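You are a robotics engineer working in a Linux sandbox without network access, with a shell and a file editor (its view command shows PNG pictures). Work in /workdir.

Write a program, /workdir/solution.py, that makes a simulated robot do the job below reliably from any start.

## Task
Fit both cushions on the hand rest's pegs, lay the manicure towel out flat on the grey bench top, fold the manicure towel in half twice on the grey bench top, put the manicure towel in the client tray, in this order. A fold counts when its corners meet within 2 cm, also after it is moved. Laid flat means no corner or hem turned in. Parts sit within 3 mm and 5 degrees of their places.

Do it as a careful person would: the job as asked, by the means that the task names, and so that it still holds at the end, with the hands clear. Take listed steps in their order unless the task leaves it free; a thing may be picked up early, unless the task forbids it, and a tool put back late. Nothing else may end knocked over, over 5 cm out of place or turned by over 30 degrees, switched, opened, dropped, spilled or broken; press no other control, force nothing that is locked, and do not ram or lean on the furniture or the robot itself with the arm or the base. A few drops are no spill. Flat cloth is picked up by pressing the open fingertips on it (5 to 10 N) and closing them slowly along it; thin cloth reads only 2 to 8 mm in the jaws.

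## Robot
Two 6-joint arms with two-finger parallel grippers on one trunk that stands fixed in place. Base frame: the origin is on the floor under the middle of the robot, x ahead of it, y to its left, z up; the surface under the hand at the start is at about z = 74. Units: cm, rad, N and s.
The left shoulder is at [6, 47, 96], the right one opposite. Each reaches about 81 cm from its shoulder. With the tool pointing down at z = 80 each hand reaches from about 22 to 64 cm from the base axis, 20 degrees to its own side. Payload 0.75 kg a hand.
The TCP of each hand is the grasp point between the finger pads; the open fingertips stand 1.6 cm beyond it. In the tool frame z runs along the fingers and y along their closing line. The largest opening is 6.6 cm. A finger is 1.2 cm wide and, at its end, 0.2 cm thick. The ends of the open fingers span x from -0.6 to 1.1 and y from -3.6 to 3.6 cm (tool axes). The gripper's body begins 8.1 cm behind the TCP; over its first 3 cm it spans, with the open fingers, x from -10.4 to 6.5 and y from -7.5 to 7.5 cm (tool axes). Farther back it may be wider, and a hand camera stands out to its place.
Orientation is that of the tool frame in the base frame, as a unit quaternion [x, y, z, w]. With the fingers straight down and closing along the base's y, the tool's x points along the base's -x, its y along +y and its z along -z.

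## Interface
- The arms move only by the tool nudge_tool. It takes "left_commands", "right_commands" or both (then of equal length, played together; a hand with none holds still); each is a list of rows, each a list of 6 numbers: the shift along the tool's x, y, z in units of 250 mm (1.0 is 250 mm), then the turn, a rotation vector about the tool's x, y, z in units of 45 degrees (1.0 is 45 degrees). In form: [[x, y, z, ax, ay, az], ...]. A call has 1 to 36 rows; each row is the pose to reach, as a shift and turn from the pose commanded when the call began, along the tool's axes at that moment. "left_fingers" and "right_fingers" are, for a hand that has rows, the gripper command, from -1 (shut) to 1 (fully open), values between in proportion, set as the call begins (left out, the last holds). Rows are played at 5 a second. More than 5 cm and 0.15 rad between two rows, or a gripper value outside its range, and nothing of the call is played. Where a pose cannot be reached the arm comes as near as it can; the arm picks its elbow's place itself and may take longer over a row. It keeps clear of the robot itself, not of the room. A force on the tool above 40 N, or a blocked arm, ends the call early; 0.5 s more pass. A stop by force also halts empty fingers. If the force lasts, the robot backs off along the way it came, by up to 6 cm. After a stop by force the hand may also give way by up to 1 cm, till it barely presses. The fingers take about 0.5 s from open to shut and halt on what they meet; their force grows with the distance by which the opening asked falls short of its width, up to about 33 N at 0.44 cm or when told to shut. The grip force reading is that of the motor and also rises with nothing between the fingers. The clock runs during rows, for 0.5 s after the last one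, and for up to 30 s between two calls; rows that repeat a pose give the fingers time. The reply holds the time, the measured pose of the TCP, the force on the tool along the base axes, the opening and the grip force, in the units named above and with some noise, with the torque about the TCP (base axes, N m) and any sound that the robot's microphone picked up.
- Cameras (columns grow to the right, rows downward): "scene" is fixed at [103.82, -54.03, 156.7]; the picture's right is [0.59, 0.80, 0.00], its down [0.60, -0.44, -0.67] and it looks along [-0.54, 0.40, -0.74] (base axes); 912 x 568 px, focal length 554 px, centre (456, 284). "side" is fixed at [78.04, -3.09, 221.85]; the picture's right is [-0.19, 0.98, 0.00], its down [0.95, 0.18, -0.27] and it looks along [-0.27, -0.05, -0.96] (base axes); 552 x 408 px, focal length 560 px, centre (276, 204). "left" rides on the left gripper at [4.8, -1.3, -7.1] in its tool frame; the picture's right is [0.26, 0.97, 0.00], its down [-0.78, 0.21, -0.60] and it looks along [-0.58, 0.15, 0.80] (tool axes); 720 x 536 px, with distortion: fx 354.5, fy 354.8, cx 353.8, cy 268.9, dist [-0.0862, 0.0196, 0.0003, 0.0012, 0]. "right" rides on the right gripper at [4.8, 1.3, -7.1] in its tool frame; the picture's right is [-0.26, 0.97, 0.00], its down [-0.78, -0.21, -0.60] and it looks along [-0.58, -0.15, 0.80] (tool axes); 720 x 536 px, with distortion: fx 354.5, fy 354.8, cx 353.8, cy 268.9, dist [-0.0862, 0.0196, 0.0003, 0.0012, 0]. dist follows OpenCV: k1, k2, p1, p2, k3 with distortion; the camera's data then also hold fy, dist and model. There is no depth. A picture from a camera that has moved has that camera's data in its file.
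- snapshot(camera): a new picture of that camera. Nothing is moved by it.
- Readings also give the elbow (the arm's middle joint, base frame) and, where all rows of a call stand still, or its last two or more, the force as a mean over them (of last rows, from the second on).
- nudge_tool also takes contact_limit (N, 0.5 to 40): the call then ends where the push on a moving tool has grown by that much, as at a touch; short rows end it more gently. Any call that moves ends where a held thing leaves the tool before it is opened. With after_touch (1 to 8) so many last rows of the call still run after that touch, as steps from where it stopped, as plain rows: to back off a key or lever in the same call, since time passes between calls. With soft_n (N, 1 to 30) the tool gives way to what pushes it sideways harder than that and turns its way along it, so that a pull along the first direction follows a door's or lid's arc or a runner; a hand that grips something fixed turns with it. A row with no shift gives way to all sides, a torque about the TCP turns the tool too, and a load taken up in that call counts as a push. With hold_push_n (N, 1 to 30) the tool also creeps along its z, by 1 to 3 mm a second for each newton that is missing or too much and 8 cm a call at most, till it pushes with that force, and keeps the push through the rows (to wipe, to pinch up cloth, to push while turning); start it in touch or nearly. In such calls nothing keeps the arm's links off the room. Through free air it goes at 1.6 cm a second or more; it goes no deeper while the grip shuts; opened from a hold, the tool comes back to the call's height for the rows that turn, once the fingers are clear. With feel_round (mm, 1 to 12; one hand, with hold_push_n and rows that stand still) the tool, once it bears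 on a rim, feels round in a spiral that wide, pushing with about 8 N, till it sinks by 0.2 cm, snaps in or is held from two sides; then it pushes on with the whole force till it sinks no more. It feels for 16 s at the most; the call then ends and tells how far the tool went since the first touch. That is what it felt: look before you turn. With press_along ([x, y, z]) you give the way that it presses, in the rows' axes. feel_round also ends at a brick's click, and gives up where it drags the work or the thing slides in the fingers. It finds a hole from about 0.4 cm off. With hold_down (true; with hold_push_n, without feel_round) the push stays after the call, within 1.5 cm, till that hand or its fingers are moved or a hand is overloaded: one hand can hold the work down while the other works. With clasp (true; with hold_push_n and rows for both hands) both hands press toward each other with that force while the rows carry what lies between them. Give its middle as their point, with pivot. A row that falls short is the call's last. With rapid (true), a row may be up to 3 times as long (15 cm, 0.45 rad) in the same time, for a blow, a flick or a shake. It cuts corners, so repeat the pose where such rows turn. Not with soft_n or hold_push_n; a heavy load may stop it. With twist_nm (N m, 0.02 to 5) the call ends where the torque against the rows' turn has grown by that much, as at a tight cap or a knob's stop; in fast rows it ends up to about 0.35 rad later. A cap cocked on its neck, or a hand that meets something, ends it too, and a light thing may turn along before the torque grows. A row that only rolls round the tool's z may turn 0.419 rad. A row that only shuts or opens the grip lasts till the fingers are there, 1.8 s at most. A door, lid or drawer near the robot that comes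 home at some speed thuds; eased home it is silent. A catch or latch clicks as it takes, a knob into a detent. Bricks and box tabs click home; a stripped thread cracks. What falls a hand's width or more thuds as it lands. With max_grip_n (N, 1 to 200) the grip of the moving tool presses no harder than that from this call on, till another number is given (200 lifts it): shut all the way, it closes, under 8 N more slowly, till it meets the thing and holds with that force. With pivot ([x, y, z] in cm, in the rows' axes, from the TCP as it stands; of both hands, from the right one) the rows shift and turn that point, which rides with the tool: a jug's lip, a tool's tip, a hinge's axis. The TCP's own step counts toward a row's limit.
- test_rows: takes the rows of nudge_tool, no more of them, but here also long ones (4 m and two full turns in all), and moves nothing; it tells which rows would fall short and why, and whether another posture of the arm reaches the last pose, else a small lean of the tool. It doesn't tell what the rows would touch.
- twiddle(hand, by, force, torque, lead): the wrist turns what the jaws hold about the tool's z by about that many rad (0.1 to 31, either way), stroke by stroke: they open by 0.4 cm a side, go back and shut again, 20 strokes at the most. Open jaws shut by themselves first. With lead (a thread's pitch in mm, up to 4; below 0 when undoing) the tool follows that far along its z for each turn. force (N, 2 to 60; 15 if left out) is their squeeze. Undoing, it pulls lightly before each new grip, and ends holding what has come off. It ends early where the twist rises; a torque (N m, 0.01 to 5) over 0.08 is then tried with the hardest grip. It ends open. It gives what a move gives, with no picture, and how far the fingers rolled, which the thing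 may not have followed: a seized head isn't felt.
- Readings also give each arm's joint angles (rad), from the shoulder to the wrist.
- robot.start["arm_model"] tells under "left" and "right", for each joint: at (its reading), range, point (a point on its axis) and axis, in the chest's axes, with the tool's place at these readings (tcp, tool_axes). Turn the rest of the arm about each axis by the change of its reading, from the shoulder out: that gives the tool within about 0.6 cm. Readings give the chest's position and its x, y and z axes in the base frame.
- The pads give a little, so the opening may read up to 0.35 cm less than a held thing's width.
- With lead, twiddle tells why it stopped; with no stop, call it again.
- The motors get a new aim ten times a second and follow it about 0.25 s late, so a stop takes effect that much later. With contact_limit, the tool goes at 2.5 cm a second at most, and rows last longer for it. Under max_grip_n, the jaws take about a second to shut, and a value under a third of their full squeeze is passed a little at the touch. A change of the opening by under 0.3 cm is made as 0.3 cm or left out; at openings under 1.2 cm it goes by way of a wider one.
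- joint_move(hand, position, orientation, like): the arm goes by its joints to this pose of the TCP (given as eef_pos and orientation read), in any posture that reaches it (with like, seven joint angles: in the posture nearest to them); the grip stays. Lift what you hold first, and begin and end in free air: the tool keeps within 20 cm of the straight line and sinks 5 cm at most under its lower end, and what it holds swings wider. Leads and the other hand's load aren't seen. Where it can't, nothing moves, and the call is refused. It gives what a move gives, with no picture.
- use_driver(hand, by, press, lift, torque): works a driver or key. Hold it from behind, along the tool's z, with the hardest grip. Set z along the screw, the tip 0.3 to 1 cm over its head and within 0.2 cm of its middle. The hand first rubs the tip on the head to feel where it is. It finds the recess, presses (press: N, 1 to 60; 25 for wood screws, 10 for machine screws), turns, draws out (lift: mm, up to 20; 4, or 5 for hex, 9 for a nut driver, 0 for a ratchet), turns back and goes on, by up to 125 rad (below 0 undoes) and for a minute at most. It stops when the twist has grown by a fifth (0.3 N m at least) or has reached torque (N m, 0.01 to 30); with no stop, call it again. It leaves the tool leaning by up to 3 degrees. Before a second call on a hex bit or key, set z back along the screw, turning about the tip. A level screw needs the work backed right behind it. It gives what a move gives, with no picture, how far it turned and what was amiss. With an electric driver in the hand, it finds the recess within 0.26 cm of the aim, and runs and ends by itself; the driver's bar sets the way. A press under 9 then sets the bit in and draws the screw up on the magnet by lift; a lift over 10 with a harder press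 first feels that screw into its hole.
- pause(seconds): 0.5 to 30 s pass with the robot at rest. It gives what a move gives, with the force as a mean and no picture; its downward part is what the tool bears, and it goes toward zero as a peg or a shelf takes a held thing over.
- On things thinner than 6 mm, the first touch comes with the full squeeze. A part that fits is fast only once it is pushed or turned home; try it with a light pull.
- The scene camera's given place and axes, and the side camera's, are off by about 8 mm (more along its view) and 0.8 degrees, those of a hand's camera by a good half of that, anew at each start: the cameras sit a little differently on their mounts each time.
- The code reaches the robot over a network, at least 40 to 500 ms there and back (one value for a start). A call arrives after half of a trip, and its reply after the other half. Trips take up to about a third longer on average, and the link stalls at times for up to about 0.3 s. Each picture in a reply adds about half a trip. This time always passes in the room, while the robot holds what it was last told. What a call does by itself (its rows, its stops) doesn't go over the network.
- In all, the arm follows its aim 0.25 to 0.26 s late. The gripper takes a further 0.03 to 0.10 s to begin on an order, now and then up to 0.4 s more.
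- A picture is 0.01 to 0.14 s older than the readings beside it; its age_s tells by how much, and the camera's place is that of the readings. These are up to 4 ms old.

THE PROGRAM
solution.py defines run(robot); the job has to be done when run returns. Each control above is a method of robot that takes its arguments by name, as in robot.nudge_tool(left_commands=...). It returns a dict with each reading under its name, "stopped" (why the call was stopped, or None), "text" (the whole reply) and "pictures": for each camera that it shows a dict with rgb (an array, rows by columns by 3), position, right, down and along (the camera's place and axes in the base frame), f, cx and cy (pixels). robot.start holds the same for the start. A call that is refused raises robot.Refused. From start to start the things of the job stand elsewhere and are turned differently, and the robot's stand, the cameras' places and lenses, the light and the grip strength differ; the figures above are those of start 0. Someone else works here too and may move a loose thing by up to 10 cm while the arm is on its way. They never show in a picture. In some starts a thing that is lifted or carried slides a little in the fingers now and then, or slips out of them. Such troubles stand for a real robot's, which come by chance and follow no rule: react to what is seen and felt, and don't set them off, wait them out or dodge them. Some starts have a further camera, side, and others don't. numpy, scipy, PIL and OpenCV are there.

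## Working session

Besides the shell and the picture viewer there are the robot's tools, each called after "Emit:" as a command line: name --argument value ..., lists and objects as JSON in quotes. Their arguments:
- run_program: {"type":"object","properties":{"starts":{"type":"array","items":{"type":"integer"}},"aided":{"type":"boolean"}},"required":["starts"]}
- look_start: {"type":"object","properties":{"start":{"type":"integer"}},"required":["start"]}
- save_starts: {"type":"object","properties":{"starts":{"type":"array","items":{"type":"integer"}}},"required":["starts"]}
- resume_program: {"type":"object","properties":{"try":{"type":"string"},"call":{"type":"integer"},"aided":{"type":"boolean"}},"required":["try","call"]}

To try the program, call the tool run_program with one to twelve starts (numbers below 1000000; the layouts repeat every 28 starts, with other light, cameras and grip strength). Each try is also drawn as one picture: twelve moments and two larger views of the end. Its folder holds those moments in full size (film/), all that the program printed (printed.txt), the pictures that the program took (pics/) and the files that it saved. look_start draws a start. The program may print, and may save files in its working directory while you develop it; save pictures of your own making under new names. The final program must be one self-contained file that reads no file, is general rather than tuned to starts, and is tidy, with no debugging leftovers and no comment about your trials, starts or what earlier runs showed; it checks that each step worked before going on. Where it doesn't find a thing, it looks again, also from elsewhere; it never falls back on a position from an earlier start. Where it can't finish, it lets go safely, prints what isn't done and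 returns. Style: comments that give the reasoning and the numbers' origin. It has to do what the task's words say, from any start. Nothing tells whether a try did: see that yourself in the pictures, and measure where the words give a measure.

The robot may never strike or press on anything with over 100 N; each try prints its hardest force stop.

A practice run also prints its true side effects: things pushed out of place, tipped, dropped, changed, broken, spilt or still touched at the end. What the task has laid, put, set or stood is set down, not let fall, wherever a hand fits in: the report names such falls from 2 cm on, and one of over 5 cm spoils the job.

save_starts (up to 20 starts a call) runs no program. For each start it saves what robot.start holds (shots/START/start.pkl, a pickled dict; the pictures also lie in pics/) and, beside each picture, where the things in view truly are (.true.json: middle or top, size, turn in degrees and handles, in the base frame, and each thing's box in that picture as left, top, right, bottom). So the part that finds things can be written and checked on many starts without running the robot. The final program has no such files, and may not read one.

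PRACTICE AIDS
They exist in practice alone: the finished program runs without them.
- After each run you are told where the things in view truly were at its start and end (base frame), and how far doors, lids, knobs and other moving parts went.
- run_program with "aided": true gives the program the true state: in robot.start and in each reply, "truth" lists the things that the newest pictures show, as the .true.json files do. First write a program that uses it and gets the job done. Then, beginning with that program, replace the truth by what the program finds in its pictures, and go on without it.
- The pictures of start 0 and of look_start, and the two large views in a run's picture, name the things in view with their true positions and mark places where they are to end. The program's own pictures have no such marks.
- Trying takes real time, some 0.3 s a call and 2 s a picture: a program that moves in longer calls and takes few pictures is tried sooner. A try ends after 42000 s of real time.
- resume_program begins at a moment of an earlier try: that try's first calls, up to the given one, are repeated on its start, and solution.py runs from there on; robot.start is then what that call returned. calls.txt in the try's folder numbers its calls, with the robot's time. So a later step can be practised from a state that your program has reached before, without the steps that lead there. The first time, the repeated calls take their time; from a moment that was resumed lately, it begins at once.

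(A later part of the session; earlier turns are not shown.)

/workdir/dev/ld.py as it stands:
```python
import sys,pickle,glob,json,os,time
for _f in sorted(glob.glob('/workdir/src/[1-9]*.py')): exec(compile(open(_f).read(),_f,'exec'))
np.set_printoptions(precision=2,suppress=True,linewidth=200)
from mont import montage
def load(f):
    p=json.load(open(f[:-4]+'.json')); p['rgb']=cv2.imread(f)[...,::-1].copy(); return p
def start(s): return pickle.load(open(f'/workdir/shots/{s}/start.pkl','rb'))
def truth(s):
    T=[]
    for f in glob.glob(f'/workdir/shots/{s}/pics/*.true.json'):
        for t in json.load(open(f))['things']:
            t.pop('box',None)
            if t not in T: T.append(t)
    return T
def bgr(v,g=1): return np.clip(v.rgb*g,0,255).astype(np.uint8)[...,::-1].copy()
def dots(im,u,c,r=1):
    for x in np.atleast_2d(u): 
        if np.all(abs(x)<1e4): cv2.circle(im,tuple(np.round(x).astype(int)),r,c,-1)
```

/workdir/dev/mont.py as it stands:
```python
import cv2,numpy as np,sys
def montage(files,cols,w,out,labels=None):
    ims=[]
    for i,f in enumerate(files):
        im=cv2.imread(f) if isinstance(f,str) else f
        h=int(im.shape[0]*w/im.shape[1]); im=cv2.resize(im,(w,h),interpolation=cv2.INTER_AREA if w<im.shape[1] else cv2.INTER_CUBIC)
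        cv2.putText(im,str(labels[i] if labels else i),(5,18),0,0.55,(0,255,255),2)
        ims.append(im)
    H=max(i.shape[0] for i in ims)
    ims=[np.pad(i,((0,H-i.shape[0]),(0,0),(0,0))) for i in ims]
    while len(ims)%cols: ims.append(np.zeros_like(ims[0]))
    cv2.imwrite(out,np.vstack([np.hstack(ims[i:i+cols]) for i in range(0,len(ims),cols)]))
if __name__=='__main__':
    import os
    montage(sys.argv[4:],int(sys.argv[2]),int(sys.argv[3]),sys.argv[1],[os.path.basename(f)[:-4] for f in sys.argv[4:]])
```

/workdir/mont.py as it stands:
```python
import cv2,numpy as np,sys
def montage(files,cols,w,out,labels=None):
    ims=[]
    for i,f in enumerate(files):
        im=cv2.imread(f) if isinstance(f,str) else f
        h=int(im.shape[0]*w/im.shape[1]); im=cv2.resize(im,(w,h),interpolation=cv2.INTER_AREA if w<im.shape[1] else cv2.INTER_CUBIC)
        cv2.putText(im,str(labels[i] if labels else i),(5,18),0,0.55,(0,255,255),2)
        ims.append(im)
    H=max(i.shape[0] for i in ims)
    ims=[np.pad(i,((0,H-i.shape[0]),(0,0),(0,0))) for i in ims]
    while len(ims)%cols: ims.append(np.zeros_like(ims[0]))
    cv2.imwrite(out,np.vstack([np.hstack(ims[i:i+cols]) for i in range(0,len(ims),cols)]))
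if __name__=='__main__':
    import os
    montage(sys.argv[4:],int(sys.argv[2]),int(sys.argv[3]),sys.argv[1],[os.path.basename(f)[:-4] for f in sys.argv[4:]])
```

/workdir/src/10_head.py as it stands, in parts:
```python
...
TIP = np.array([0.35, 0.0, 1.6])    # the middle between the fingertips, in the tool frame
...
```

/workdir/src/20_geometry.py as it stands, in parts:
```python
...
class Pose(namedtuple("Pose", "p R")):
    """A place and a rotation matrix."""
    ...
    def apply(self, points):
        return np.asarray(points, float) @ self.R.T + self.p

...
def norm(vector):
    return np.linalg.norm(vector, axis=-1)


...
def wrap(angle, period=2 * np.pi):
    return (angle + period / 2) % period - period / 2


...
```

Emit:
run_program --starts '[0,1,2,3,5,6,7,9,10,12,20,25]' --aided true

```text
start 0: the program ran to its end; ended at 657 s after 391 calls; force stops 0; side effects: none; picture: runs/008_start0/film.png
truly, at the start (base frame, cm): cushion middle [41.9, 29.2, 75.8], turned 138.0 degrees; cushion middle [49.0, 9.1, 75.8], turned -28.0 degrees; manicure towel middle [46.2, -9.8, 76.1], its own corners [[46.4, -2.0, 74.1], [36.1, -8.7, 74.1], [50.8, -13.9, 74.4], [48.3, -3.2, 77.5]], 23% lying open; grey bench top top [63.0, -10.0, 74.0], turned -90.0 degrees; tray top [50.3, -44.0, 74.4], turned -98.0 degrees; hand rest middle [59.0, 24.5, 77.1], turned -90.0 degrees; client tray middle [50.3, -44.0, 75.1], turned -98.0 degrees
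truly, at the end (base frame, cm): cushion middle [77.1, 25.1, 75.8], turned 94.0 degrees; cushion middle [77.5, 16.4, 75.8], turned -145.0 degrees; manicure towel middle [46.2, -9.8, 76.1], its own corners [[46.4, -2.0, 74.1], [36.1, -8.7, 74.1], [50.8, -13.9, 74.4], [48.3, -3.2, 77.5]], 23% lying open; grey bench top top [63.0, -10.0, 74.0], turned -90.0 degrees; tray top [50.3, -44.0, 74.4], turned -98.0 degrees; client tray middle [50.3, -44.0, 75.1], turned -98.0 degrees; hand rest middle [59.0, 25.4, 77.1], turned -90.0 degrees
23256948532395), np.float64(0.016369753330037172)) [0.82 0.01 2.74] [  -0.58 -159.75   -0.15]
track [ 0.01  0.1  -0.  ] [0.45] [101]
['time: 283.3', "left joints allow a turn about the tool's z of: [1.571, -4.363]", 'the left tool went since the first touch: [0.14, 0.13, -0.05]']
in grip (np.float64(1.2341464798747503), np.float64(3.116665148304662), np.float64(0.021256656711240485)) [0.75 0.02 2.68] [  -0.76 -159.47   -0.33]
track [-0.02 -0.01  0.  ] [0.22] [49]
['time: 311.5', "left joints allow a turn about the tool's z of: [1.571, -4.363]", 'the left tool went since the first touch: [-0.75, -0.5, -0.02]']
in grip (np.float64(0.6748239983968654), np.float64(3.3349494856875594), np.float64(0.021334585585587748)) [0.72 0.03 2.64] [  -0.93 -159.16   -0.53]
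FAILED the cushion does not go onto its pegs
track [-0.01 -0.    0.02] [0.33 2.16] [40, 119]
['time: 366.9', "left joints allow a turn about the tool's z of: [1.571, -4.363]", 'the left tool went since the first touch: [0.28, 0.27, -0.03]']
in grip (np.float64(2.7973856653691827), np.float64(3.1614457995358407), np.float64(0.024498753419588987)) [0.35 0.24 3.91] [   0.44 -161.86   -0.11]
track [-0.02 -0.   -0.01] [0.84] [128]
['time: 393.2', "left joints allow a turn about the tool's z of: [1.745, -4.363]", 'the left tool went since the first touch: [-0.74, -0.5, -0.03]']
in grip (np.float64(0.8157285248596247), np.float64(3.7579115612500544), np.float64(0.02825260021348855)) [0.29 0.21 3.84] [   0.57 -163.7    -0.09]
track [-0.01 -0.   -0.  ] [0.07] [57]
['time: 420.3', "left joints allow a turn about the tool's z of: [1.745, -4.363]", 'the left tool went since the first touch: [0.05, 0.24, -0.02]']
in grip (np.float64(1.1274897381378786), np.float64(2.9116562923499174), np.float64(0.017125831207760185)) [0.33 0.21 3.91] [   0.49 -163.87   -0.11]
track [ 0.  0. -0.] [0.04] [63]
['time: 448.0', "left joints allow a turn about the tool's z of: [1.745, -4.189]", 'the left tool went since the first touch: [-0.06, 0.07, -0.02]']
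in grip (np.float64(0.9855176252851431), np.float64(3.687631426954866), np.float64(0.010209831891039516)) [0.34 0.18 3.87] [   0.44 -164.33   -0.12]
FAILED the cushion does not go onto its pegs
FAILED no loose cushion is to be seen
FAILED no loose cushion is to be seen
FAILED no loose cushion is to be seen
FAILED no loose cushion is to be seen
FAILED no loose cushion is to be seen
FAILED no loose cushion is to be seen
FAILED no loose cushion is to be seen
== checkpoint cush call 391

start 1: the program ran to its end; ended at 422 s after 237 calls; force stops 2, the hardest at 40 N; side effects: none; picture: runs/008_start1/film.png
truly, at the start (base frame, cm): cushion middle [37.7, 29.3, 75.8], turned -80.0 degrees; cushion middle [32.2, 17.8, 75.8], turned 97.0 degrees; manicure towel middle [41.0, -19.2, 76.0], its own corners [[39.1, -11.8, 74.1], [30.5, -22.7, 75.0], [48.6, -20.8, 74.1], [40.2, -11.8, 75.8]], 25% lying open; grey bench top top [53.0, -15.0, 74.0], turned -90.0 degrees; tray top [53.2, -54.3, 74.4], turned -70.0 degrees; hand rest middle [49.0, 19.5, 77.1], turned -90.0 degrees
truly, at the end (base frame, cm): cushion middle [40.4, 20.3, 78.2], turned -116.0 degrees; cushion middle [39.4, 14.1, 76.5], turned 133.0 degrees; manicure towel middle [41.0, -19.2, 76.0], its own corners [[39.1, -11.8, 74.1], [30.5, -22.7, 75.0], [48.6, -20.8, 74.1], [40.2, -11.8, 75.8]], 25% lying open; grey bench top top [53.0, -15.0, 74.0], turned -90.0 degrees; tray top [53.2, -54.3, 74.4], turned -70.0 degrees; hand rest middle [49.0, 19.5, 77.1], turned -90.0 degrees; client tray middle [53.2, -54.3, 75.1], turned -70.0 degrees
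6)) [0.79 0.06 2.74] [  -0.93 -159.13   -0.82]
track [-0. -0. -0.] [0.07] [36]
['time: 189.5', "left joints allow a turn about the tool's z of: [1.745, -4.363]", 'the left tool went since the first touch: [-0.83, -0.37, -0.04]']
in grip (np.float64(1.0479754935605965), np.float64(3.5562206638269487), np.float64(0.024525494814911425)) [0.79 0.05 2.68] [  -0.83 -158.82   -0.96]
FAILED the cushion does not go onto its pegs
track [ 0.03 -0.18  0.  ] [0.09] [5, 30]
['time: 243.0', "left joints allow a turn about the tool's z of: [1.745, -4.189]", 'the left tool went since the first touch: [-0.81, -0.33, -0.03]']
in grip (np.float64(0.7721131403506772), np.float64(3.5270067656318957), np.float64(0.03031916647371501)) [0.96 0.06 2.64] [  -1.11 -159.58   -0.35]
track [-0.01  0.1  -0.  ] [0.09] [61]
['time: 264.7', "left joints allow a turn about the tool's z of: [1.745, -4.363]", 'the left tool went since the first touch: [-0.83, -0.39, -0.03]']
in grip (np.float64(0.9423070381872193), np.float64(3.4419601809761105), np.float64(0.03216950951863485)) [0.99 0.05 2.68] [  -1.23 -158.81   -0.57]
track [0.   0.02 0.  ] [0.06] [25]
['time: 291.8', "left joints allow a turn about the tool's z of: [1.745, -4.363]", 'the left tool went since the first touch: [-0.79, -0.26, -0.04]']
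in grip (np.float64(0.8570531071922362), np.float64(3.38240074261077), np.float64(0.01806834290728593)) [0.95 0.05 2.65] [  -1.16 -158.33   -0.9 ]
track [-0.03 -0.   -0.  ] [0.06] [21]
['time: 314.4', "left joints allow a turn about the tool's z of: [1.745, -4.363]", 'the left tool went since the first touch: [-0.83, -0.35, -0.03]']
in grip (np.float64(0.8028906301150863), np.float64(3.429190103046494), np.float64(0.021149305235471448)) [0.99 0.03 2.64] [  -1.   -157.85   -1.05]
FAILED the cushion does not go onto its pegs
   [183] STOP stopped in row 1 (left hand): the force on the tool passed its limit at 40 N (the readings are from after the stop); the commanded pose is now the measured one
FAILED a move was stopped by a force
FAILED no upright cushion is where it was seen
FAILED no upright cushion is where it was seen
FAILED no upright cushion is where it was seen
FAILED no upright cushion is where it was seen
   [228] STOP stopped in row 1 (left hand): the force on the tool passed its limit at 40 N (the readings are from after the stop); the commanded pose is now the measured one
FAILED a move was stopped by a force
FAILED no upright cushion is where it was seen
== checkpoint cush call 237

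start 2: the program ran to its end; ended at 182 s after 120 calls; force stops 0; side effects: none; picture: runs/008_start2/film.png
truly, at the start (base frame, cm): cushion middle [38.0, 26.8, 75.8], turned 59.0 degrees; cushion middle [38.1, 14.2, 75.8], turned 75.0 degrees; manicure towel middle [42.0, -11.8, 75.9], its own corners [[38.0, -5.8, 74.1], [32.5, -16.1, 75.2], [48.1, -14.2, 74.1], [38.7, -5.1, 75.8]], 26% lying open; grey bench top top [58.0, -10.0, 74.0], turned -90.0 degrees; tray top [59.0, -42.1, 74.4], turned -92.0 degrees; hand rest middle [54.0, 24.5, 77.1], turned -90.0 degrees; client tray middle [59.0, -42.1, 75.1], turned -92.0 degrees
truly, at the end (base frame, cm): cushion middle [54.1, 20.3, 80.8], turned -89.0 degrees; cushion middle [54.0, 29.3, 80.8], turned 91.0 degrees; manicure towel middle [42.0, -11.8, 75.9], its own corners [[38.0, -5.8, 74.1], [32.5, -16.1, 75.2], [48.1, -14.2, 74.1], [38.7, -5.1, 75.8]], 26% lying open; grey bench top top [58.0, -10.0, 74.0], turned -90.0 degrees; tray top [59.0, -42.1, 74.4], turned -92.0 degrees; hand rest middle [54.1, 24.8, 77.1], turned -90.0 degrees; client tray middle [59.0, -42.1, 75.1], turned -92.0 degrees
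left joints [ 0.65  0.55 -1.3  -1.05 -0.14 -0.42 -0.03 -0.6 ]; left [ 0.06 -0.22 -0.03 -0.05  0.6  -0.16]; right joints [-1.24 -0.99  0.42  1.26  1.1   0.26  0.34 -0.42]; right [-0.31  0.31 -0.33 -0.08 -0.32  0.18]; scene [ 0.    0.11 -0.14 -0.18  0.01 -0.06]; side [-0.13  0.21 -0.17 -0.44 -0.25  0.07]; rest [ 54.83  24.6  -89.78]; res [0.28 0.49 0.18 0.47 0.18 0.74 0.33 0.44 0.54 0.45 0.39 0.23 0.17 0.55 0.21 0.16 0.14 0.13]
== checkpoint cal call 34
track [-0.   -0.05  0.  ] [0.37 0.76] [63, 139]
['time: 103.7', "left joints allow a turn about the tool's z of: [1.571, -4.363]", 'the left tool went since the first touch: [-0.29, 0.83, -1.3]', 'stopped in row 5 (left hand): it sank and bears again, or is held from two sides; the commanded pose is now the measured one']
in grip (np.float64(0.5142436338657289), np.float64(-0.16162287754858085), np.float64(0.042764296261732115)) [0.8  0.09 3.08] [  -0.44 -157.89   -0.13]
track [0.04 0.35 0.  ] [0.37] [171]
seat 1 [ 0.02 -0.07  0.01] 0.7254182843801225
FAILED no upright cushion is where it was seen
track [-0.03  0.04 -0.  ] [1.2  0.99] [80, 122]
['time: 169.4', "left joints allow a turn about the tool's z of: [1.396, -4.538]", 'the left tool went since the first touch: [-0.09, 0.06, -1.17]', 'stopped in row 5 (left hand): it sank and bears again, or is held from two sides; the commanded pose is now the measured one']
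in grip (np.float64(0.1562583063805241), np.float64(-0.21789981368513622), np.float64(0.03909790793897132)) [0.91 0.1  3.13] [   0.07 -159.58   -0.15]
track [ 0.19 -0.07  0.  ] [0.2] [62]
seat 1 [ 0.16 -0.01  0.01] 0.5191524694525923
seat -1 [0.21 0.01 0.02] 0.30240868044105856
== checkpoint cush call 120

start 3: the program ran to its end; ended at 387 s after 220 calls; force stops 0; side effects: none; picture: runs/008_start3/film.png
truly, at the start (base frame, cm): cushion middle [37.2, 23.8, 75.8], turned -175.0 degrees; cushion middle [33.6, 1.0, 75.8], turned -16.0 degrees; manicure towel middle [45.5, -15.5, 76.0], its own corners [[45.3, -5.8, 74.1], [34.8, -14.6, 74.1], [51.1, -20.8, 74.1], [48.4, -7.6, 74.3]], 27% lying open; grey bench top top [53.0, -15.0, 74.0], turned -90.0 degrees; tray top [47.4, -48.6, 74.4], turned -72.0 degrees; hand rest middle [49.0, 19.5, 77.1], turned -90.0 degrees; client tray middle [47.4, -48.6, 75.1], turned -72.0 degrees
truly, at the end (base frame, cm): cushion middle [35.6, 14.7, 76.5], turned 146.0 degrees; cushion middle [60.6, 13.1, 76.5], turned 177.0 degrees; manicure towel middle [45.5, -15.5, 76.0], its own corners [[45.3, -5.8, 74.1], [34.8, -14.6, 74.1], [51.1, -20.8, 74.1], [48.4, -7.6, 74.3]], 27% lying open; grey bench top top [53.0, -15.0, 74.0], turned -90.0 degrees; tray top [47.4, -48.6, 74.4], turned -72.0 degrees; client tray middle [47.4, -48.6, 75.1], turned -72.0 degrees; hand rest middle [49.0, 19.6, 77.1], turned -90.0 degrees
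0.  ] [0.36] [46]
['time: 141.9', "left joints allow a turn about the tool's z of: [1.745, -4.363]", 'the left tool went since the first touch: [-0.87, -0.46, -0.05]']
in grip (np.float64(0.8545526624039974), np.float64(3.8892343643862546), np.float64(0.007988719113557292)) [0.69 0.08 2.69] [  -0.45 -160.25   -0.22]
track [ 0.    0.01 -0.  ] [0.39] [49]
['time: 169.5', "left joints allow a turn about the tool's z of: [1.745, -4.363]", 'the left tool went since the first touch: [-0.88, -0.47, -0.03]']
in grip (np.float64(0.9941610131861285), np.float64(3.801747265420744), np.float64(0.017724547083419254)) [0.73 0.05 2.75] [  -0.58 -159.26   -0.24]
FAILED the cushion does not go onto its pegs
track [-0.   -0.39  0.01] [0.17 0.54] [30, 58]
['time: 233.1', "left joints allow a turn about the tool's z of: [1.745, -4.189]", 'the left tool went since the first touch: [-0.84, -0.47, -0.03]']
in grip (np.float64(1.0323284273722302), np.float64(3.818464524682639), np.float64(0.022479260408493726)) [0.72 0.03 2.84] [  -0.59 -160.42    0.  ]
track [-0.   -0.09 -0.  ] [0.17] [43]
['time: 256.0', "left joints allow a turn about the tool's z of: [1.745, -4.189]", 'the left tool went since the first touch: [-0.85, -0.54, -0.02]']
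in grip (np.float64(0.9462121340657647), np.float64(3.6751240787885138), np.float64(0.022118522731502933)) [0.71 0.08 2.8 ] [  -0.57 -159.67   -0.04]
track [-0.  0.  0.] [0.08] [34]
['time: 283.5', "left joints allow a turn about the tool's z of: [1.745, -4.363]", 'the left tool went since the first touch: [-0.85, -0.59, -0.03]']
in grip (np.float64(0.8688907473238161), np.float64(3.727397330757924), np.float64(0.017016418613925877)) [0.7  0.07 2.78] [  -0.44 -159.31   -0.09]
track [-0.   -0.3  -0.01] [0.52] [68]
['time: 311.4', "left joints allow a turn about the tool's z of: [1.745, -4.363]", 'the left tool went since the first touch: [0.82, 0.55, -0.01]']
in grip (np.float64(0.8821401632678004), np.float64(3.4720566481106374), np.float64(0.021307379335270226)) [0.73 0.05 2.76] [  -0.52 -158.92   -0.14]
FAILED the cushion does not go onto its pegs
FAILED no upright cushion is where it was seen
FAILED no upright cushion is where it was seen
FAILED no upright cushion is where it was seen
FAILED no upright cushion is where it was seen
FAILED no upright cushion is where it was seen
FAILED no upright cushion is where it was seen
FAILED no upright cushion is where it was seen
FAILED no upright cushion is where it was seen
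== checkpoint cush call 220

start 5: the program ran to its end; ended at 221 s after 153 calls; force stops 0; side effects: none; picture: runs/008_start5/film.png
truly, at the start (base frame, cm): cushion middle [39.5, 39.2, 75.8], turned 127.0 degrees; cushion middle [43.4, 11.7, 75.8], turned -27.0 degrees; manicure towel middle [51.1, -9.8, 76.1], its own corners [[51.1, 1.2, 74.1], [40.4, -8.0, 74.5], [57.4, -20.4, 74.1], [57.5, -4.6, 75.6]], 27% lying open; grey bench top top [58.0, -10.0, 74.0], turned -90.0 degrees; tray top [44.2, -34.8, 74.4], turned -88.0 degrees; hand rest middle [54.0, 24.5, 77.1], turned -90.0 degrees; client tray middle [44.2, -34.8, 75.1], turned -88.0 degrees
truly, at the end (base frame, cm): cushion middle [69.7, 33.7, 75.8], turned -53.0 degrees; cushion middle [54.4, 19.6, 80.8], turned -91.0 degrees; manicure towel middle [51.1, -9.8, 76.1], its own corners [[51.1, 1.2, 74.1], [40.4, -8.0, 74.5], [57.4, -20.4, 74.1], [57.5, -4.6, 75.6]], 27% lying open; grey bench top top [58.0, -10.0, 74.0], turned -90.0 degrees; tray top [44.2, -34.8, 74.4], turned -88.0 degrees; client tray middle [44.2, -34.8, 75.1], turned -88.0 degrees; hand rest middle [54.5, 24.1, 77.1], turned -91.0 degrees
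left joints [ 0.42  0.42 -1.03 -0.44 -0.21  2.83  0.13 -0.55]; left [-0.02  0.02  0.24  0.08  0.42 -0.15]; right joints [-1.14 -0.57  0.63  1.77 -0.21 -0.72  0.47 -0.25]; right [ 0.29  0.38  0.54  0.29 -0.28 -0.18]; scene [-0.54  0.48 -0.83 -0.8  -0.86  0.39]; side [ 0.11 -0.06  0.05  0.14  0.3   0.04]; rest [ 54.67  24.54 -89.89]; res [0.17 0.42 0.22 0.34 0.27 0.22 0.39 0.32 0.33 0.28 0.27 0.41 0.11 0.56 0.37 0.1  0.17 0.09]
== checkpoint cal call 34
track [-0.07 -0.01  0.  ] [0.08] [5, 39]
['time: 84.5', "left joints allow a turn about the tool's z of: [1.745, -4.363]", 'the left tool went since the first touch: [-0.77, -0.49, -0.04]']
in grip (np.float64(0.8534510694681762), np.float64(3.6579709099452486), np.float64(0.015721637714068194)) [ 0.74 -0.06  2.74] [  -0.73 -160.62   -0.21]
track [ 0.06  0.01 -0.  ] [0.08] [22]
['time: 98.6', "left joints allow a turn about the tool's z of: [1.745, -4.363]", 'the left tool went since the first touch: [0.04, 0.0, -1.17]', 'stopped in row 5 (left hand): it sank and bears again, or is held from two sides; the commanded pose is now the measured one']
in grip (np.float64(0.1340854106880187), np.float64(-0.04295170017860528), np.float64(0.022551771216146835)) [ 0.77 -0.    2.68] [  -1.24 -161.13   -0.63]
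track [ 0.1  -0.01 -0.  ] [0.12] [139]
seat 1 [ 0.04 -0.03  0.01] 0.825811667976113
track [-0.04 -0.05 -0.  ] [0.18] [7, 100]
['time: 150.6', "left joints allow a turn about the tool's z of: [1.396, -4.538]", 'the left tool went since the first touch: [0.5, -0.22, -1.31]', 'stopped in row 5 (left hand): it sank and bears again, or is held from two sides; the commanded pose is now the measured one']
in grip (np.float64(0.7478232499780137), np.float64(-0.1022896764330028), np.float64(0.021588028582755475)) [0.88 0.06 2.87] [   0.43 -159.6    -0.42]
track [ 0.45 -0.31 -0.01] [0.27] [104]
['time: 178.4', "left joints allow a turn about the tool's z of: [1.396, -4.538]", 'the left tool went since the first touch: [0.08, -0.09, -0.12]']
in grip (np.float64(0.06866312301915421), np.float64(3.7876393364801118), np.float64(0.023080066591579483)) [ 0.85 -0.    2.7 ] [   0.36 -160.63   -0.74]
track [0. 0. 0.] [] [18]
FAILED the hand rest is not where it was
FAILED the cushion is out of reach
FAILED the cushion is out of reach
FAILED the cushion is out of reach
FAILED the cushion is out of reach
== checkpoint cush call 153

start 6: the program ran to its end; ended at 202 s after 131 calls; force stops 0; side effects: none; picture: runs/008_start6/film.png
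truly, at the start (base frame, cm): cushion middle [35.4, 38.2, 75.8], turned 82.0 degrees; cushion middle [42.7, 25.5, 75.8], turned 124.0 degrees; manicure towel middle [53.3, -9.3, 76.0], its own corners [[53.7, -2.4, 74.1], [43.0, -7.1, 74.1], [60.0, -18.7, 74.1], [55.7, -2.6, 76.1]], 26% lying open; grey bench top top [58.0, -5.0, 74.0], turned -90.0 degrees; tray top [58.2, -34.3, 74.4], turned -63.0 degrees; hand rest middle [54.0, 29.5, 77.1], turned -90.0 degrees
truly, at the end (base frame, cm): cushion middle [54.2, 25.6, 80.8], turned -92.0 degrees; cushion middle [54.5, 34.5, 80.8], turned 88.0 degrees; manicure towel middle [53.3, -9.3, 76.0], its own corners [[53.7, -2.4, 74.1], [43.0, -7.1, 74.1], [60.0, -18.7, 74.1], [55.7, -2.6, 76.1]], 26% lying open; grey bench top top [58.0, -5.0, 74.0], turned -90.0 degrees; tray top [58.2, -34.3, 74.4], turned -63.0 degrees; hand rest middle [54.4, 30.1, 77.1], turned -92.0 degrees; client tray middle [58.2, -34.3, 75.1], turned -63.0 degrees
left joints [-1.24 -0.09 -0.03  2.66 -1.17 -2.17  0.54 -0.72]; left [-0.51 -0.11  0.16  0.2   0.15  0.13]; right joints [-0.74 -0.47  0.04 -0.43  2.43  0.19  0.68 -0.05]; right [ 0.25 -0.1   1.11  0.02 -0.02 -0.02]; scene [ 0.01  0.17  0.05 -0.3  -0.01  0.07]; side [ 0.07  0.16  0.01 -0.44  0.16 -0.05]; rest [ 54.38  29.14 -90.36]; res [0.28 0.99 1.33 0.41 0.47 0.43 0.96 0.42 0.09 0.27 0.45 0.22 0.26 0.14 0.23 0.17 0.34 0.27]
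== checkpoint cal call 34
track [-0.08  0.   -0.01] [0.36 1.4 ] [67, 165]
['time: 95.2', "left joints allow a turn about the tool's z of: [1.396, -4.538]", 'the left tool went since the first touch: [-0.41, 0.71, -1.38]', 'stopped in row 5 (left hand): it sank and bears again, or is held from two sides; the commanded pose is now the measured one']
in grip (np.float64(0.39175448121806455), np.float64(-0.10004098166822928), np.float64(0.04333993630063909)) [0.82 0.02 2.86] [  -0.38 -157.9    -0.01]
track [-0.02  0.37  0.  ] [0.36] [167]
seat 1 [ 0.13 -0.04  0.01] 0.6586222124237663
track [-0.11 -0.29 -0.  ] [1.14 1.06] [77, 148]
['time: 141.6', "left joints allow a turn about the tool's z of: [1.396, -4.538]", 'the left tool went since the first touch: [-0.05, -0.05, -0.22]']
in grip (np.float64(0.35391156521791417), np.float64(3.9422651422359962), np.float64(0.012959575562610301)) [ 0.68 -0.04  2.58] [  -0.94 -170.38   -0.4 ]
track [0.   0.27 0.  ] [0.29] [125]
['time: 171.2', "left joints allow a turn about the tool's z of: [1.396, -4.538]", 'the left tool went since the first touch: [0.29, 0.07, -0.23]']
in grip (np.float64(0.8727004778762443), np.float64(2.7153091546478976), np.float64(0.014320644861624765)) [ 0.65 -0.05  2.29] [  -0.48 -170.47   -0.65]
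track [ 0.7   0.15 -0.01] [2.21] [113]
['time: 191.6', "left joints allow a turn about the tool's z of: [1.396, -4.538]", 'the left tool went since the first touch: [-0.07, -0.11, -1.32]', 'stopped in row 5 (left hand): it sank and bears again, or is held from two sides; the commanded pose is now the measured one']
in grip (np.float64(0.17303271281946778), np.float64(-0.03959786764343676), np.float64(0.01278854188479889)) [ 0.66 -0.05  2.04] [  -0.36 -170.28   -0.85]
track [ 0.07  0.04 -0.01] [0.33] [47]
seat 1 [0.25 0.01 0.02] 0.4774627387768224
seat -1 [ 0.18 -0.01  0.02] 0.35861158397315035
== checkpoint cush call 131

start 7: the program ran to its end; ended at 251 s after 152 calls; force stops 0; side effects: none; picture: runs/008_start7/film.png
truly, at the start (base frame, cm): cushion middle [32.0, 28.7, 75.8], turned -72.0 degrees; cushion middle [36.6, 6.5, 75.8], turned -4.0 degrees; manicure towel middle [37.4, -17.9, 76.1], its own corners [[38.6, -9.6, 74.1], [26.7, -15.4, 75.0], [45.4, -26.3, 74.1], [40.7, -11.5, 76.3]], 26% lying open; grey bench top top [48.0, -10.0, 74.0], turned -90.0 degrees; tray top [48.5, -47.3, 74.4], turned -93.0 degrees; hand rest middle [44.0, 24.5, 77.1], turned -90.0 degrees
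truly, at the end (base frame, cm): 
left joints [ 0.06  0.49 -1.08 -0.06 -1.28  4.62  0.36 -0.45]; left [ 0.09 -0.27 -0.25  0.26 -0.13  0.08]; right joints [ 0.45 -0.21  0.17 -3.18 -1.03  1.72  0.31 -0.54]; right [-0.22  0.42 -0.53  0.17 -0.09 -0.01]; scene [-0.32 -0.08 -0.24  0.05 -0.6   0.09]; side [ 0.1   0.11 -0.15 -0.31  0.31  0.09]; rest [44.96 24.34 89.93]; res [0.17 0.43 0.43 0.2  0.39 0.2  0.1  0.31 0.13 0.5  0.41 0.3  0.42 0.2  0.34 0.09 0.11 0.2 ]
== checkpoint cal call 34
track [-0.03 -0.34 -0.  ] [2.59 0.09] [78, 92]
['time: 102.7', "left joints allow a turn about the tool's z of: [1.745, -4.363]", 'the left tool went since the first touch: [-0.14, 0.36, -0.1]']
in grip (np.float64(0.8018277070066543), np.float64(3.3056690966881916), np.float64(0.06781827719045395)) [ 1.03 -0.03  3.13] [  -1.05 -157.08    0.13]
track [-0.01  0.   -0.  ] [0.15] [49]
['time: 131.8', "left joints allow a turn about the tool's z of: [1.571, -4.363]", 'the left tool went since the first touch: [-0.31, -0.71, -0.26]']
in grip (np.float64(0.6647381388891889), np.float64(3.491031871705971), np.float64(0.020096135227365648)) [0.95 0.   2.93] [  -0.88 -157.39   -0.32]
track [ 0.05 -0.   -0.01] [0.83] [102]
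['time: 155.8', "left joints allow a turn about the tool's z of: [1.571, -4.538]", 'the left tool went since the first touch: [-0.07, 0.77, -1.3]', 'stopped in row 5 (left hand): it sank and bears again, or is held from two sides; the commanded pose is now the measured one']
in grip (np.float64(0.7023900012177801), np.float64(-0.08370077129677611), np.float64(0.03544313482534049)) [ 1.01 -0.04  2.66] [  -1.24 -156.9    -0.66]
track [-0.01 -0.08 -0.  ] [0.44] [131]
['time: 184.1', "left joints allow a turn about the tool's z of: [1.571, -4.538]", 'the left tool went since the first touch: [-0.33, 0.11, -0.03]']
in grip (np.float64(0.931847042372095), np.float64(3.766390598366442), np.float64(0.004738422646420976)) [0.95 0.01 2.77] [  -1.03 -156.38   -0.96]
FAILED the cushion does not go onto its pegs
FAILED no upright cushion is where it was seen
FAILED no upright cushion is where it was seen
FAILED no upright cushion is where it was seen
FAILED no upright cushion is where it was seen
FAILED no upright cushion is where it was seen
FAILED no upright cushion is where it was seen
FAILED no upright cushion is where it was seen
FAILED no upright cushion is where it was seen
FAILED no upright cushion is where it was seen
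== checkpoint cush call 152

start 9: the program ran to its end; ended at 261 s after 154 calls; force stops 0; side effects: none; picture: runs/008_start9/film.png
truly, at the start (base frame, cm): cushion middle [30.6, 36.1, 75.8], turned 166.0 degrees; cushion middle [37.0, 6.8, 75.8], turned 88.0 degrees; manicure towel middle [42.6, -10.1, 75.9], its own corners [[39.9, 0.0, 74.1], [31.9, -11.0, 75.1], [49.5, -12.9, 74.1], [42.1, -2.5, 76.1]], 25% lying open; grey bench top top [48.0, -10.0, 74.0], turned -90.0 degrees; tray top [45.5, -39.9, 74.4], turned -100.0 degrees; hand rest middle [44.0, 24.5, 77.1], turned -90.0 degrees; client tray middle [45.5, -39.9, 75.1], turned -100.0 degrees
truly, at the end (base frame, cm): cushion middle [42.5, 30.6, 80.8], turned 90.0 degrees; cushion middle [42.5, 21.5, 80.8], turned 90.0 degrees; manicure towel middle [42.6, -10.1, 75.9], its own corners [[39.9, 0.0, 74.1], [31.9, -11.0, 75.1], [49.5, -12.9, 74.1], [42.1, -2.5, 76.1]], 25% lying open; grey bench top top [48.0, -10.0, 74.0], turned -90.0 degrees; tray top [45.5, -39.9, 74.4], turned -100.0 degrees; hand rest middle [42.5, 26.1, 77.1], turned -90.0 degrees; client tray middle [45.5, -39.9, 75.1], turned -100.0 degrees
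2 -1.05  1.88  0.35 -0.5 ]; right [-0.18 -0.18 -0.99  0.26 -0.29  0.11]; scene [-0.1   0.04 -0.29 -0.12 -0.28  0.03]; side [ 0.07  0.26 -0.16 -0.52  0.2   0.15]; rest [44.94 24.66 89.85]; res [0.39 0.4  0.56 0.12 0.28 0.13 0.34 0.31 0.19 0.25 0.16 0.36 0.35 0.29 0.33 0.1  0.09 0.1 ]
== checkpoint cal call 34
track [ 0.04 -0.04  0.  ] [0.21 1.15] [104, 138]
['time: 101.6', "left joints allow a turn about the tool's z of: [1.745, -4.363]", 'the left tool went since the first touch: [0.02, 0.0, -0.19]', 'stopped in row 5 (left hand): it sank and bears again, or is held from two sides; the commanded pose is now the measured one']
in grip (np.float64(0.15083123536937565), np.float64(-0.0534337171699093), np.float64(0.020121696626912326)) [0.59 0.1  2.81] [  -0.14 -163.83   -0.5 ]
track [0.   0.05 0.  ] [0.34] [104]
seat 1 [ 0.05 -0.01  0.01] 0.7162619620141392
track [ 0.02  0.02 -0.  ] [0.37 0.16] [101, 121]
['time: 157.2', "left joints allow a turn about the tool's z of: [1.92, -4.189]", 'the left tool went since the first touch: [-0.66, 0.47, -0.07]']
in grip (np.float64(1.9440096763681598), np.float64(3.2027930267319107), np.float64(0.017772276533154097)) [0.3  0.04 2.71] [  0.85 179.25   0.06]
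track [-1.27  0.55  0.02] [0.62] [132]
['time: 190.4', "left joints allow a turn about the tool's z of: [1.92, -4.014]", 'the left tool went since the first touch: [-0.21, -0.12, -0.05]']
in grip (np.float64(0.5404128650389258), np.float64(4.5106039334168315), np.float64(0.006863328229510285)) [0.25 0.04 2.6 ] [  0.8  178.25   0.09]
track [0.03 0.17 0.01] [0.26] [108]
['time: 222.8', "left joints allow a turn about the tool's z of: [1.92, -4.189]", 'the left tool went since the first touch: [-0.33, 0.44, -0.05]']
in grip (np.float64(0.9295591976202183), np.float64(3.541566188502955), np.float64(0.027896208158196777)) [0.29 0.01 2.57] [  1.   178.89   0.21]
track [-0.24  0.56 -0.01] [0.84] [193]
['time: 249.4', "left joints allow a turn about the tool's z of: [1.745, -4.189]", 'the left tool went since the first touch: [-0.28, 0.57, -1.3]', 'stopped in row 5 (left hand): it sank and bears again, or is held from two sides; the commanded pose is now the measured one']
in grip (np.float64(0.39618488991154976), np.float64(-0.0024699612274048377), np.float64(0.04992772676150275)) [0.3  0.06 2.5 ] [  -0.68 -179.98   -0.37]
track [ 0.02  0.24 -0.01] [0.36] [63]
seat 1 [0.25 0.01 0.01] 0.6460455985330547
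seat -1 [0.17 0.03 0.02] 0.33236572336714465
== checkpoint cush call 154

start 10: the program ran to its end; ended at 336 s after 235 calls; force stops 1, the hardest at 40 N; side effects: none; picture: runs/008_start10/film.png
truly, at the start (base frame, cm): cushion middle [33.8, 27.3, 75.8], turned -94.0 degrees; cushion middle [39.4, 15.3, 75.8], turned 106.0 degrees; manicure towel middle [40.9, -7.5, 75.9], its own corners [[38.9, -1.0, 74.2], [31.4, -12.8, 75.7], [49.2, -8.7, 74.1], [38.9, -0.5, 75.6]], 25% lying open; grey bench top top [53.0, -5.0, 74.0], turned -90.0 degrees; tray top [51.6, -31.2, 74.4], turned -94.0 degrees; hand rest middle [49.0, 29.5, 77.1], turned -90.0 degrees
truly, at the end (base frame, cm): cushion middle [48.0, 26.1, 80.8], turned 90.0 degrees; cushion middle [48.1, 24.9, 84.4], turned 88.0 degrees; manicure towel middle [40.9, -7.5, 75.9], its own corners [[38.9, -1.0, 74.2], [31.4, -12.8, 75.7], [49.2, -8.7, 74.1], [38.9, -0.5, 75.6]], 25% lying open; grey bench top top [53.0, -5.0, 74.0], turned -90.0 degrees; tray top [51.6, -31.2, 74.4], turned -94.0 degrees; hand rest middle [48.1, 30.6, 77.1], turned -90.0 degrees; client tray middle [51.6, -31.2, 75.1], turned -94.0 degrees
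0.27  0.27  0.99  2.08  0.13  0.4  -0.41]; right [ 0.17 -0.09 -0.34  0.26 -0.09  0.1 ]; scene [-0.42  0.04 -0.09 -0.06 -0.63  0.25]; side [-0.04  0.13 -0.31 -0.22  0.01  0.08]; rest [49.25 29.49 89.85]; res [0.13 0.48 0.43 0.16 0.5  0.18 0.24 0.41 0.17 0.27 0.43 0.4  0.34 0.19 0.29 0.09 0.11 0.16]
== checkpoint cal call 34
FAILED no upright cushion is where it was seen
track [-0.01  0.    0.  ] [0.07] [0, 32]
['time: 115.2', "left joints allow a turn about the tool's z of: [1.571, -4.538]", 'the left tool went since the first touch: [-0.71, 0.35, -0.25]']
in grip (np.float64(1.5386993461527707), np.float64(2.4826378617767517), np.float64(0.020325404468318698)) [0.82 0.08 2.58] [  -0.38 -161.49   -0.02]
track [-1.18  0.25 -0.01] [0.27] [48]
['time: 146.0', "left joints allow a turn about the tool's z of: [1.571, -4.363]", 'the left tool went since the first touch: [0.2, 0.18, -0.06]']
in grip (np.float64(0.10011827585233267), np.float64(4.43653106264766), np.float64(0.016212278166438446)) [0.75 0.07 2.56] [  -0.45 -162.07   -0.24]
track [ 0.09 -0.    0.  ] [0.12] [29]
['time: 171.6', "left joints allow a turn about the tool's z of: [1.571, -4.363]", 'the left tool went since the first touch: [0.75, 0.55, -0.02]']
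in grip (np.float64(0.9328598833534578), np.float64(4.195598304160811), np.float64(0.005662328518572816)) [0.72 0.1  2.52] [  -0.45 -162.39   -0.48]
track [ 0.02 -0.    0.  ] [0.1] [27]
['time: 197.8', "left joints allow a turn about the tool's z of: [1.396, -4.538]", 'the left tool went since the first touch: [-0.08, 1.15, -1.29]', 'stopped in row 5 (left hand): it sank and bears again, or is held from two sides; the commanded pose is now the measured one']
in grip (np.float64(0.9498284601977223), np.float64(-0.05698826694556658), np.float64(0.03460388790735991)) [0.75 0.08 2.4 ] [  -0.67 -161.2    -0.75]
FAILED the cushion does not go onto its pegs
track [ 0.08 -0.19 -0.  ] [0.06] [22, 0]
   [145] STOP stopped in row 1 (left hand): the force on the tool passed its limit at 40 N (the readings are from after the stop); the commanded pose is now the measured one
FAILED a move was stopped by a force
FAILED no upright cushion is where it was seen
FAILED no upright cushion is where it was seen
FAILED no upright cushion is where it was seen
FAILED no upright cushion is where it was seen
FAILED no upright cushion is where it was seen
FAILED no upright cushion is where it was seen
FAILED no upright cushion is where it was seen
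== checkpoint cush call 235

start 12: the program ran to its end; ended at 208 s after 127 calls; force stops 0; side effects: none; picture: runs/008_start12/film.png
truly, at the start (base frame, cm): cushion middle [32.2, 15.3, 75.8], turned 40.0 degrees; cushion middle [36.3, 26.8, 75.8], turned 13.0 degrees; manicure towel middle [37.2, -9.5, 76.0], its own corners [[38.0, -2.8, 74.1], [27.1, -9.2, 74.1], [45.5, -15.3, 74.1], [38.5, -2.1, 76.5]], 23% lying open; grey bench top top [53.0, -5.0, 74.0], turned -90.0 degrees; tray top [46.4, -34.3, 74.4], turned -103.0 degrees; client tray middle [46.4, -34.3, 75.1], turned -103.0 degrees; hand rest middle [49.0, 29.5, 77.1], turned -90.0 degrees
truly, at the end (base frame, cm): cushion middle [49.4, 25.3, 80.8], turned -86.0 degrees; cushion middle [49.0, 34.3, 80.8], turned -87.0 degrees; manicure towel middle [37.2, -9.5, 76.0], its own corners [[38.0, -2.8, 74.1], [27.1, -9.2, 74.1], [45.5, -15.3, 74.1], [38.5, -2.1, 76.5]], 23% lying open; grey bench top top [53.0, -5.0, 74.0], turned -90.0 degrees; tray top [46.4, -34.3, 74.4], turned -103.0 degrees; client tray middle [46.4, -34.3, 75.1], turned -103.0 degrees; hand rest middle [49.2, 29.8, 77.1], turned -87.0 degrees
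left joints [ 1.53  0.35 -1.18 -3.66 -0.06 -0.57  0.12 -0.76]; left [ 0.1  -0.17  0.05  0.54  0.12 -0.  ]; right joints [-1.02 -0.67  0.92 -0.28  0.99  0.04  0.62 -0.13]; right [ 0.21  0.45 -0.03  0.12 -0.05 -0.15]; scene [-0.08  0.19 -0.33 -0.33 -0.11  0.02]; side [ 0.29  0.29  0.38 -0.68  0.46  0.15]; rest [49.85 29.38 90.21]; res [0.3  0.29 0.62 0.23 0.3  0.5  0.56 0.28 0.22 0.53 0.32 0.49 0.31 0.25 0.39 0.14 0.51 0.35]
== checkpoint cal call 34
FAILED no upright cushion is where it was seen
track [-0.   -0.36 -0.  ] [0.23 0.13] [90, 128]
['time: 105.0', "left joints allow a turn about the tool's z of: [1.571, -4.538]", 'the left tool went since the first touch: [-0.68, -0.6, -0.1]']
in grip (np.float64(0.8161929913855338), np.float64(4.003154503389837), np.float64(0.019719000446571346)) [0.85 0.08 2.92] [  -0.4  -160.8     0.07]
track [-0.01  0.   -0.  ] [0.24] [97]
['time: 125.9', "left joints allow a turn about the tool's z of: [1.396, -4.538]", 'the left tool went since the first touch: [0.0, 0.84, -1.28]', 'stopped in row 5 (left hand): it sank and bears again, or is held from two sides; the commanded pose is now the measured one']
in grip (np.float64(0.48678712416473857), np.float64(-0.22953513825414973), np.float64(0.03139276995578469)) [0.77 0.12 2.9 ] [  -0.61 -159.61   -0.22]
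track [0.08 0.47 0.  ] [0.27] [105]
seat 1 [ 0.02 -0.05  0.01] 0.7322214963312972
track [-0.04  0.03 -0.  ] [1.18 0.81] [107, 151]
['time: 176.6', "left joints allow a turn about the tool's z of: [1.222, -4.712]", 'the left tool went since the first touch: [0.0, 0.12, -0.05]']
in grip (np.float64(0.30303514868464465), np.float64(3.5468756705435993), np.float64(0.07425981423093869)) [0.81 0.09 3.09] [  -0.19 -159.81   -0.08]
track [-0.18  0.2   0.01] [1.12] [106]
['time: 197.8', "left joints allow a turn about the tool's z of: [1.222, -4.887]", 'the left tool went since the first touch: [-0.27, 0.09, -1.22]', 'stopped in row 5 (left hand): it sank and bears again, or is held from two sides; the commanded pose is now the measured one']
in grip (np.float64(0.2372910645066996), np.float64(-0.2662158344678289), np.float64(0.07070140011799193)) [0.79 0.14 3.15] [  -1.75 -158.16   -0.02]
track [ 0.2  -0.13  0.  ] [1.12] [84]
seat 1 [0.06 0.1  0.04] 0.5337182844879033
seat -1 [0.28 0.12 0.03] 0.37951282490171356
== checkpoint cush call 127

start 20: the program ran to its end; ended at 151 s after 98 calls; force stops 0; side effects: none; picture: runs/008_start20/film.png
truly, at the start (base frame, cm): cushion middle [36.1, 24.8, 75.8], turned 91.0 degrees; cushion middle [37.6, 4.5, 75.8], turned 2.0 degrees; manicure towel middle [40.0, -16.9, 76.1], its own corners [[40.9, -8.8, 74.1], [29.5, -14.5, 74.1], [45.6, -21.6, 74.1], [43.2, -10.3, 75.3]], 24% lying open; grey bench top top [53.0, -10.0, 74.0], turned -90.0 degrees; tray top [53.7, -35.9, 74.4], turned -86.0 degrees; hand rest middle [49.0, 24.5, 77.1], turned -90.0 degrees; client tray middle [53.7, -35.9, 75.1], turned -86.0 degrees
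truly, at the end (base frame, cm): cushion middle [49.3, 19.8, 80.8], turned 90.0 degrees; cushion middle [49.2, 28.9, 80.8], turned -89.0 degrees; manicure towel middle [40.0, -16.9, 76.1], its own corners [[40.9, -8.8, 74.1], [29.5, -14.5, 74.1], [45.6, -21.6, 74.1], [43.2, -10.3, 75.3]], 24% lying open; grey bench top top [53.0, -10.0, 74.0], turned -90.0 degrees; tray top [53.7, -35.9, 74.4], turned -86.0 degrees; hand rest middle [49.2, 24.4, 77.1], turned -89.0 degrees; client tray middle [53.7, -35.9, 75.1], turned -86.0 degrees
left joints [ 1.38  0.11 -0.38 -1.39 -3.53  2.38  0.23 -0.51]; left [ 0.2  -0.11  0.07  0.17  0.3  -0.05]; right joints [-1.87 -0.6   0.2   4.48 -2.99 -0.14  0.56 -0.28]; right [-0.25 -0.31 -0.27  0.44 -0.1   0.  ]; scene [ 0.24  0.23 -0.26 -0.43  0.53  0.01]; side [-0.06  0.16 -0.19 -0.45 -0.18 -0.05]; rest [50.68 24.89 90.63]; res [0.31 0.43 0.4  0.31 0.52 0.31 0.19 0.35 0.17 0.25 0.3  0.21 0.3  0.14 0.27 0.09 0.58 0.17]
== checkpoint cal call 34
track [ 0.01 -0.02 -0.  ] [0.44 0.98] [42, 90]
['time: 90.5', "left joints allow a turn about the tool's z of: [1.571, -4.363]", 'the left tool went since the first touch: [0.11, -0.01, -1.33]', 'stopped in row 5 (left hand): it sank and bears again, or is held from two sides; the commanded pose is now the measured one']
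in grip (np.float64(0.5035348017982878), np.float64(-0.08863499781817552), np.float64(0.10401369261106475)) [ 0.88 -0.02  2.71] [   0.31 -159.99   -0.78]
track [ 0.16 -0.14  0.  ] [0.3] [147]
seat 1 [ 0.16 -0.03  0.02] 0.6783473739995897
track [-0.01  0.02  0.01] [0.25 0.35] [28, 138]
['time: 139.4', "left joints allow a turn about the tool's z of: [1.396, -4.712]", 'the left tool went since the first touch: [-0.17, 0.51, -1.43]', 'stopped in row 5 (left hand): it sank and bears again, or is held from two sides; the commanded pose is now the measured one']
in grip (np.float64(0.26828392089969477), np.float64(-0.32868933102766107), np.float64(0.04291250782841661)) [0.66 0.05 3.13] [  -1.32 -157.76    0.08]
track [0.2  0.01 0.  ] [0.18] [35]
seat 1 [ 0.06 -0.06  0.01] 0.7734866905459729
seat -1 [ 0.15 -0.01  0.02] 0.28716474891874544
== checkpoint cush call 98

start 25: the program ran to its end; ended at 401 s after 216 calls; force stops 0; side effects: none; picture: runs/008_start25/film.png
truly, at the start (base frame, cm): cushion middle [30.7, 44.5, 75.8], turned -107.0 degrees; cushion middle [31.0, 23.9, 75.8], turned -79.0 degrees; manicure towel middle [41.4, -10.0, 76.0], its own corners [[43.5, -3.9, 74.1], [31.5, -8.3, 74.1], [47.4, -16.0, 74.1], [43.8, -3.2, 76.6]], 23% lying open; grey bench top top [53.0, -5.0, 74.0], turned -90.0 degrees; tray top [46.9, -34.2, 74.4], turned -62.0 degrees; hand rest middle [49.0, 29.5, 77.1], turned -90.0 degrees; client tray middle [46.9, -34.2, 75.1], turned -62.0 degrees
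truly, at the end (base frame, cm): 
 0.  ]
track [-0. -0.  0.] [0.09] [44]
['time: 139.3', "left joints allow a turn about the tool's z of: [1.396, -4.712]", 'the left tool went since the first touch: [-0.2, 1.09, -1.3]', 'stopped in row 5 (left hand): it sank and bears again, or is held from two sides; the commanded pose is now the measured one']
in grip (np.float64(0.8440907524459701), np.float64(-0.08318412728819169), np.float64(0.03838518110464317)) [ 0.79 -0.01  2.8 ] [  -0.8  -158.11   -0.26]
track [-0.05 -0.11 -0.  ] [1.73] [37]
['time: 163.8', "left joints allow a turn about the tool's z of: [1.396, -4.538]", 'the left tool went since the first touch: [0.68, 0.7, -0.04]']
in grip (np.float64(1.010736304203967), np.float64(3.9186973461264643), np.float64(0.020510726892910204)) [ 0.68 -0.    2.79] [  -0.42 -158.78   -0.62]
track [ 0.02 -0.15 -0.  ] [0.17] [63]
['time: 186.2', "left joints allow a turn about the tool's z of: [1.396, -4.538]", 'the left tool went since the first touch: [-0.75, -0.61, -0.04]']
in grip (np.float64(0.9406243232365579), np.float64(3.7297475649313583), np.float64(0.01950834529734246)) [ 0.68 -0.03  2.78] [  -0.49 -158.93   -0.84]
FAILED the cushion does not go onto its pegs
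track [ 0.02  0.   -0.  ] [0.33] [17, 82]
['time: 246.4', "left joints allow a turn about the tool's z of: [1.571, -4.538]", 'the left tool went since the first touch: [-1.05, -0.31, -0.3]']
in grip (np.float64(1.3457878423851983), np.float64(4.228607968624985), np.float64(0.033058020970709444)) [0.62 0.1  3.62] [   0.36 -164.16   -0.22]
track [-0.05 -0.    0.  ] [0.08] [47]
['time: 277.8', "left joints allow a turn about the tool's z of: [1.571, -4.363]", 'the left tool went since the first touch: [0.02, -0.14, -0.05]']
in grip (np.float64(0.2590806616109503), np.float64(4.131292923339387), np.float64(0.027316800398198945)) [0.53 0.12 3.49] [  -0.05 -165.88   -0.12]
track [0.05 0.   0.  ] [12.13] [26]
FAILED the hand rest is not where it was
track [ 0.04 -0.17  0.  ] [0.07 0.26] [46, 64]
['time: 347.2', "left joints allow a turn about the tool's z of: [1.396, -4.538]", 'the left tool went since the first touch: [0.09, 0.97, -0.02]']
FAILED the cushion is not to be seen in the fingers
FAILED no upright cushion is where it was seen
FAILED no upright cushion is where it was seen
FAILED no upright cushion is where it was seen
FAILED no upright cushion is where it was seen
FAILED no upright cushion is where it was seen
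FAILED no upright cushion is where it was seen
== checkpoint cush call 216
```

```bash
cd /workdir && cat > dev/a1.py <<'E'
from ld import *
for s in (0,1,2,3,5,6,9,12,20):
    L=pickle.load(open(f'runs/008_start{s}/looks.pkl','rb'))
    if s==0: print(L[-1]['truth'][:2] if L[-1]['truth'] else L[20]['truth'][:2])
    out=[]; rest=None
    for l in L:
        T=l['truth'] or []
        for t in T:
            if t['name']=='hand rest': rest=t
        if l['opening']['left']>5.6 or rest is None: continue
        tip=Pose(*l['hands']['left']).apply(TIP)
        cs=[t for t in T if t['name']=='cushion']
        if not cs: continue
        c=min(cs,key=lambda t:norm(np.array(t['middle'])-tip)); d=np.array(c['middle'])-rest['middle']
        if abs(d[0])>3: continue
        out.append('%d:(%.1f %.1f %.1f %d)'%(l['n'],d[0],d[1]-4.5*np.sign(d[1]),d[2]-3.7,wrap(c['turn_deg']-rest['turn_deg'],180) if 'turn_deg' in c else 0))
    print(s,' '.join(out[:12]))
E
python3 dev/a1.py
```

```text
[{'name': 'cushion', 'centre': [77.1, 25.1, 75.8], 'size': [8.6, 5.2, 3.6], 'yaw': 94.0, 'tilt': 180, 'foot_top_z': [74.0, 77.6]}, {'name': 'cushion', 'centre': [77.5, 16.4, 75.8], 'size': [8.6, 5.2, 3.6], 'yaw': -145.0, 'tilt': 180, 'foot_top_z': [74.0, 77.6]}]Traceback (most recent call last):
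  File "/workdir/dev/a1.py", line 14, in <module>
    c=min(cs,key=lambda t:norm(np.array(t['middle'])-tip)); d=np.array(c['middle'])-rest['middle']
  File "/workdir/dev/a1.py", line 14, in <lambda>
    c=min(cs,key=lambda t:norm(np.array(t['middle'])-tip)); d=np.array(c['middle'])-rest['middle']
                                        ~^^^^^^^^^^
KeyError: 'middle'
```

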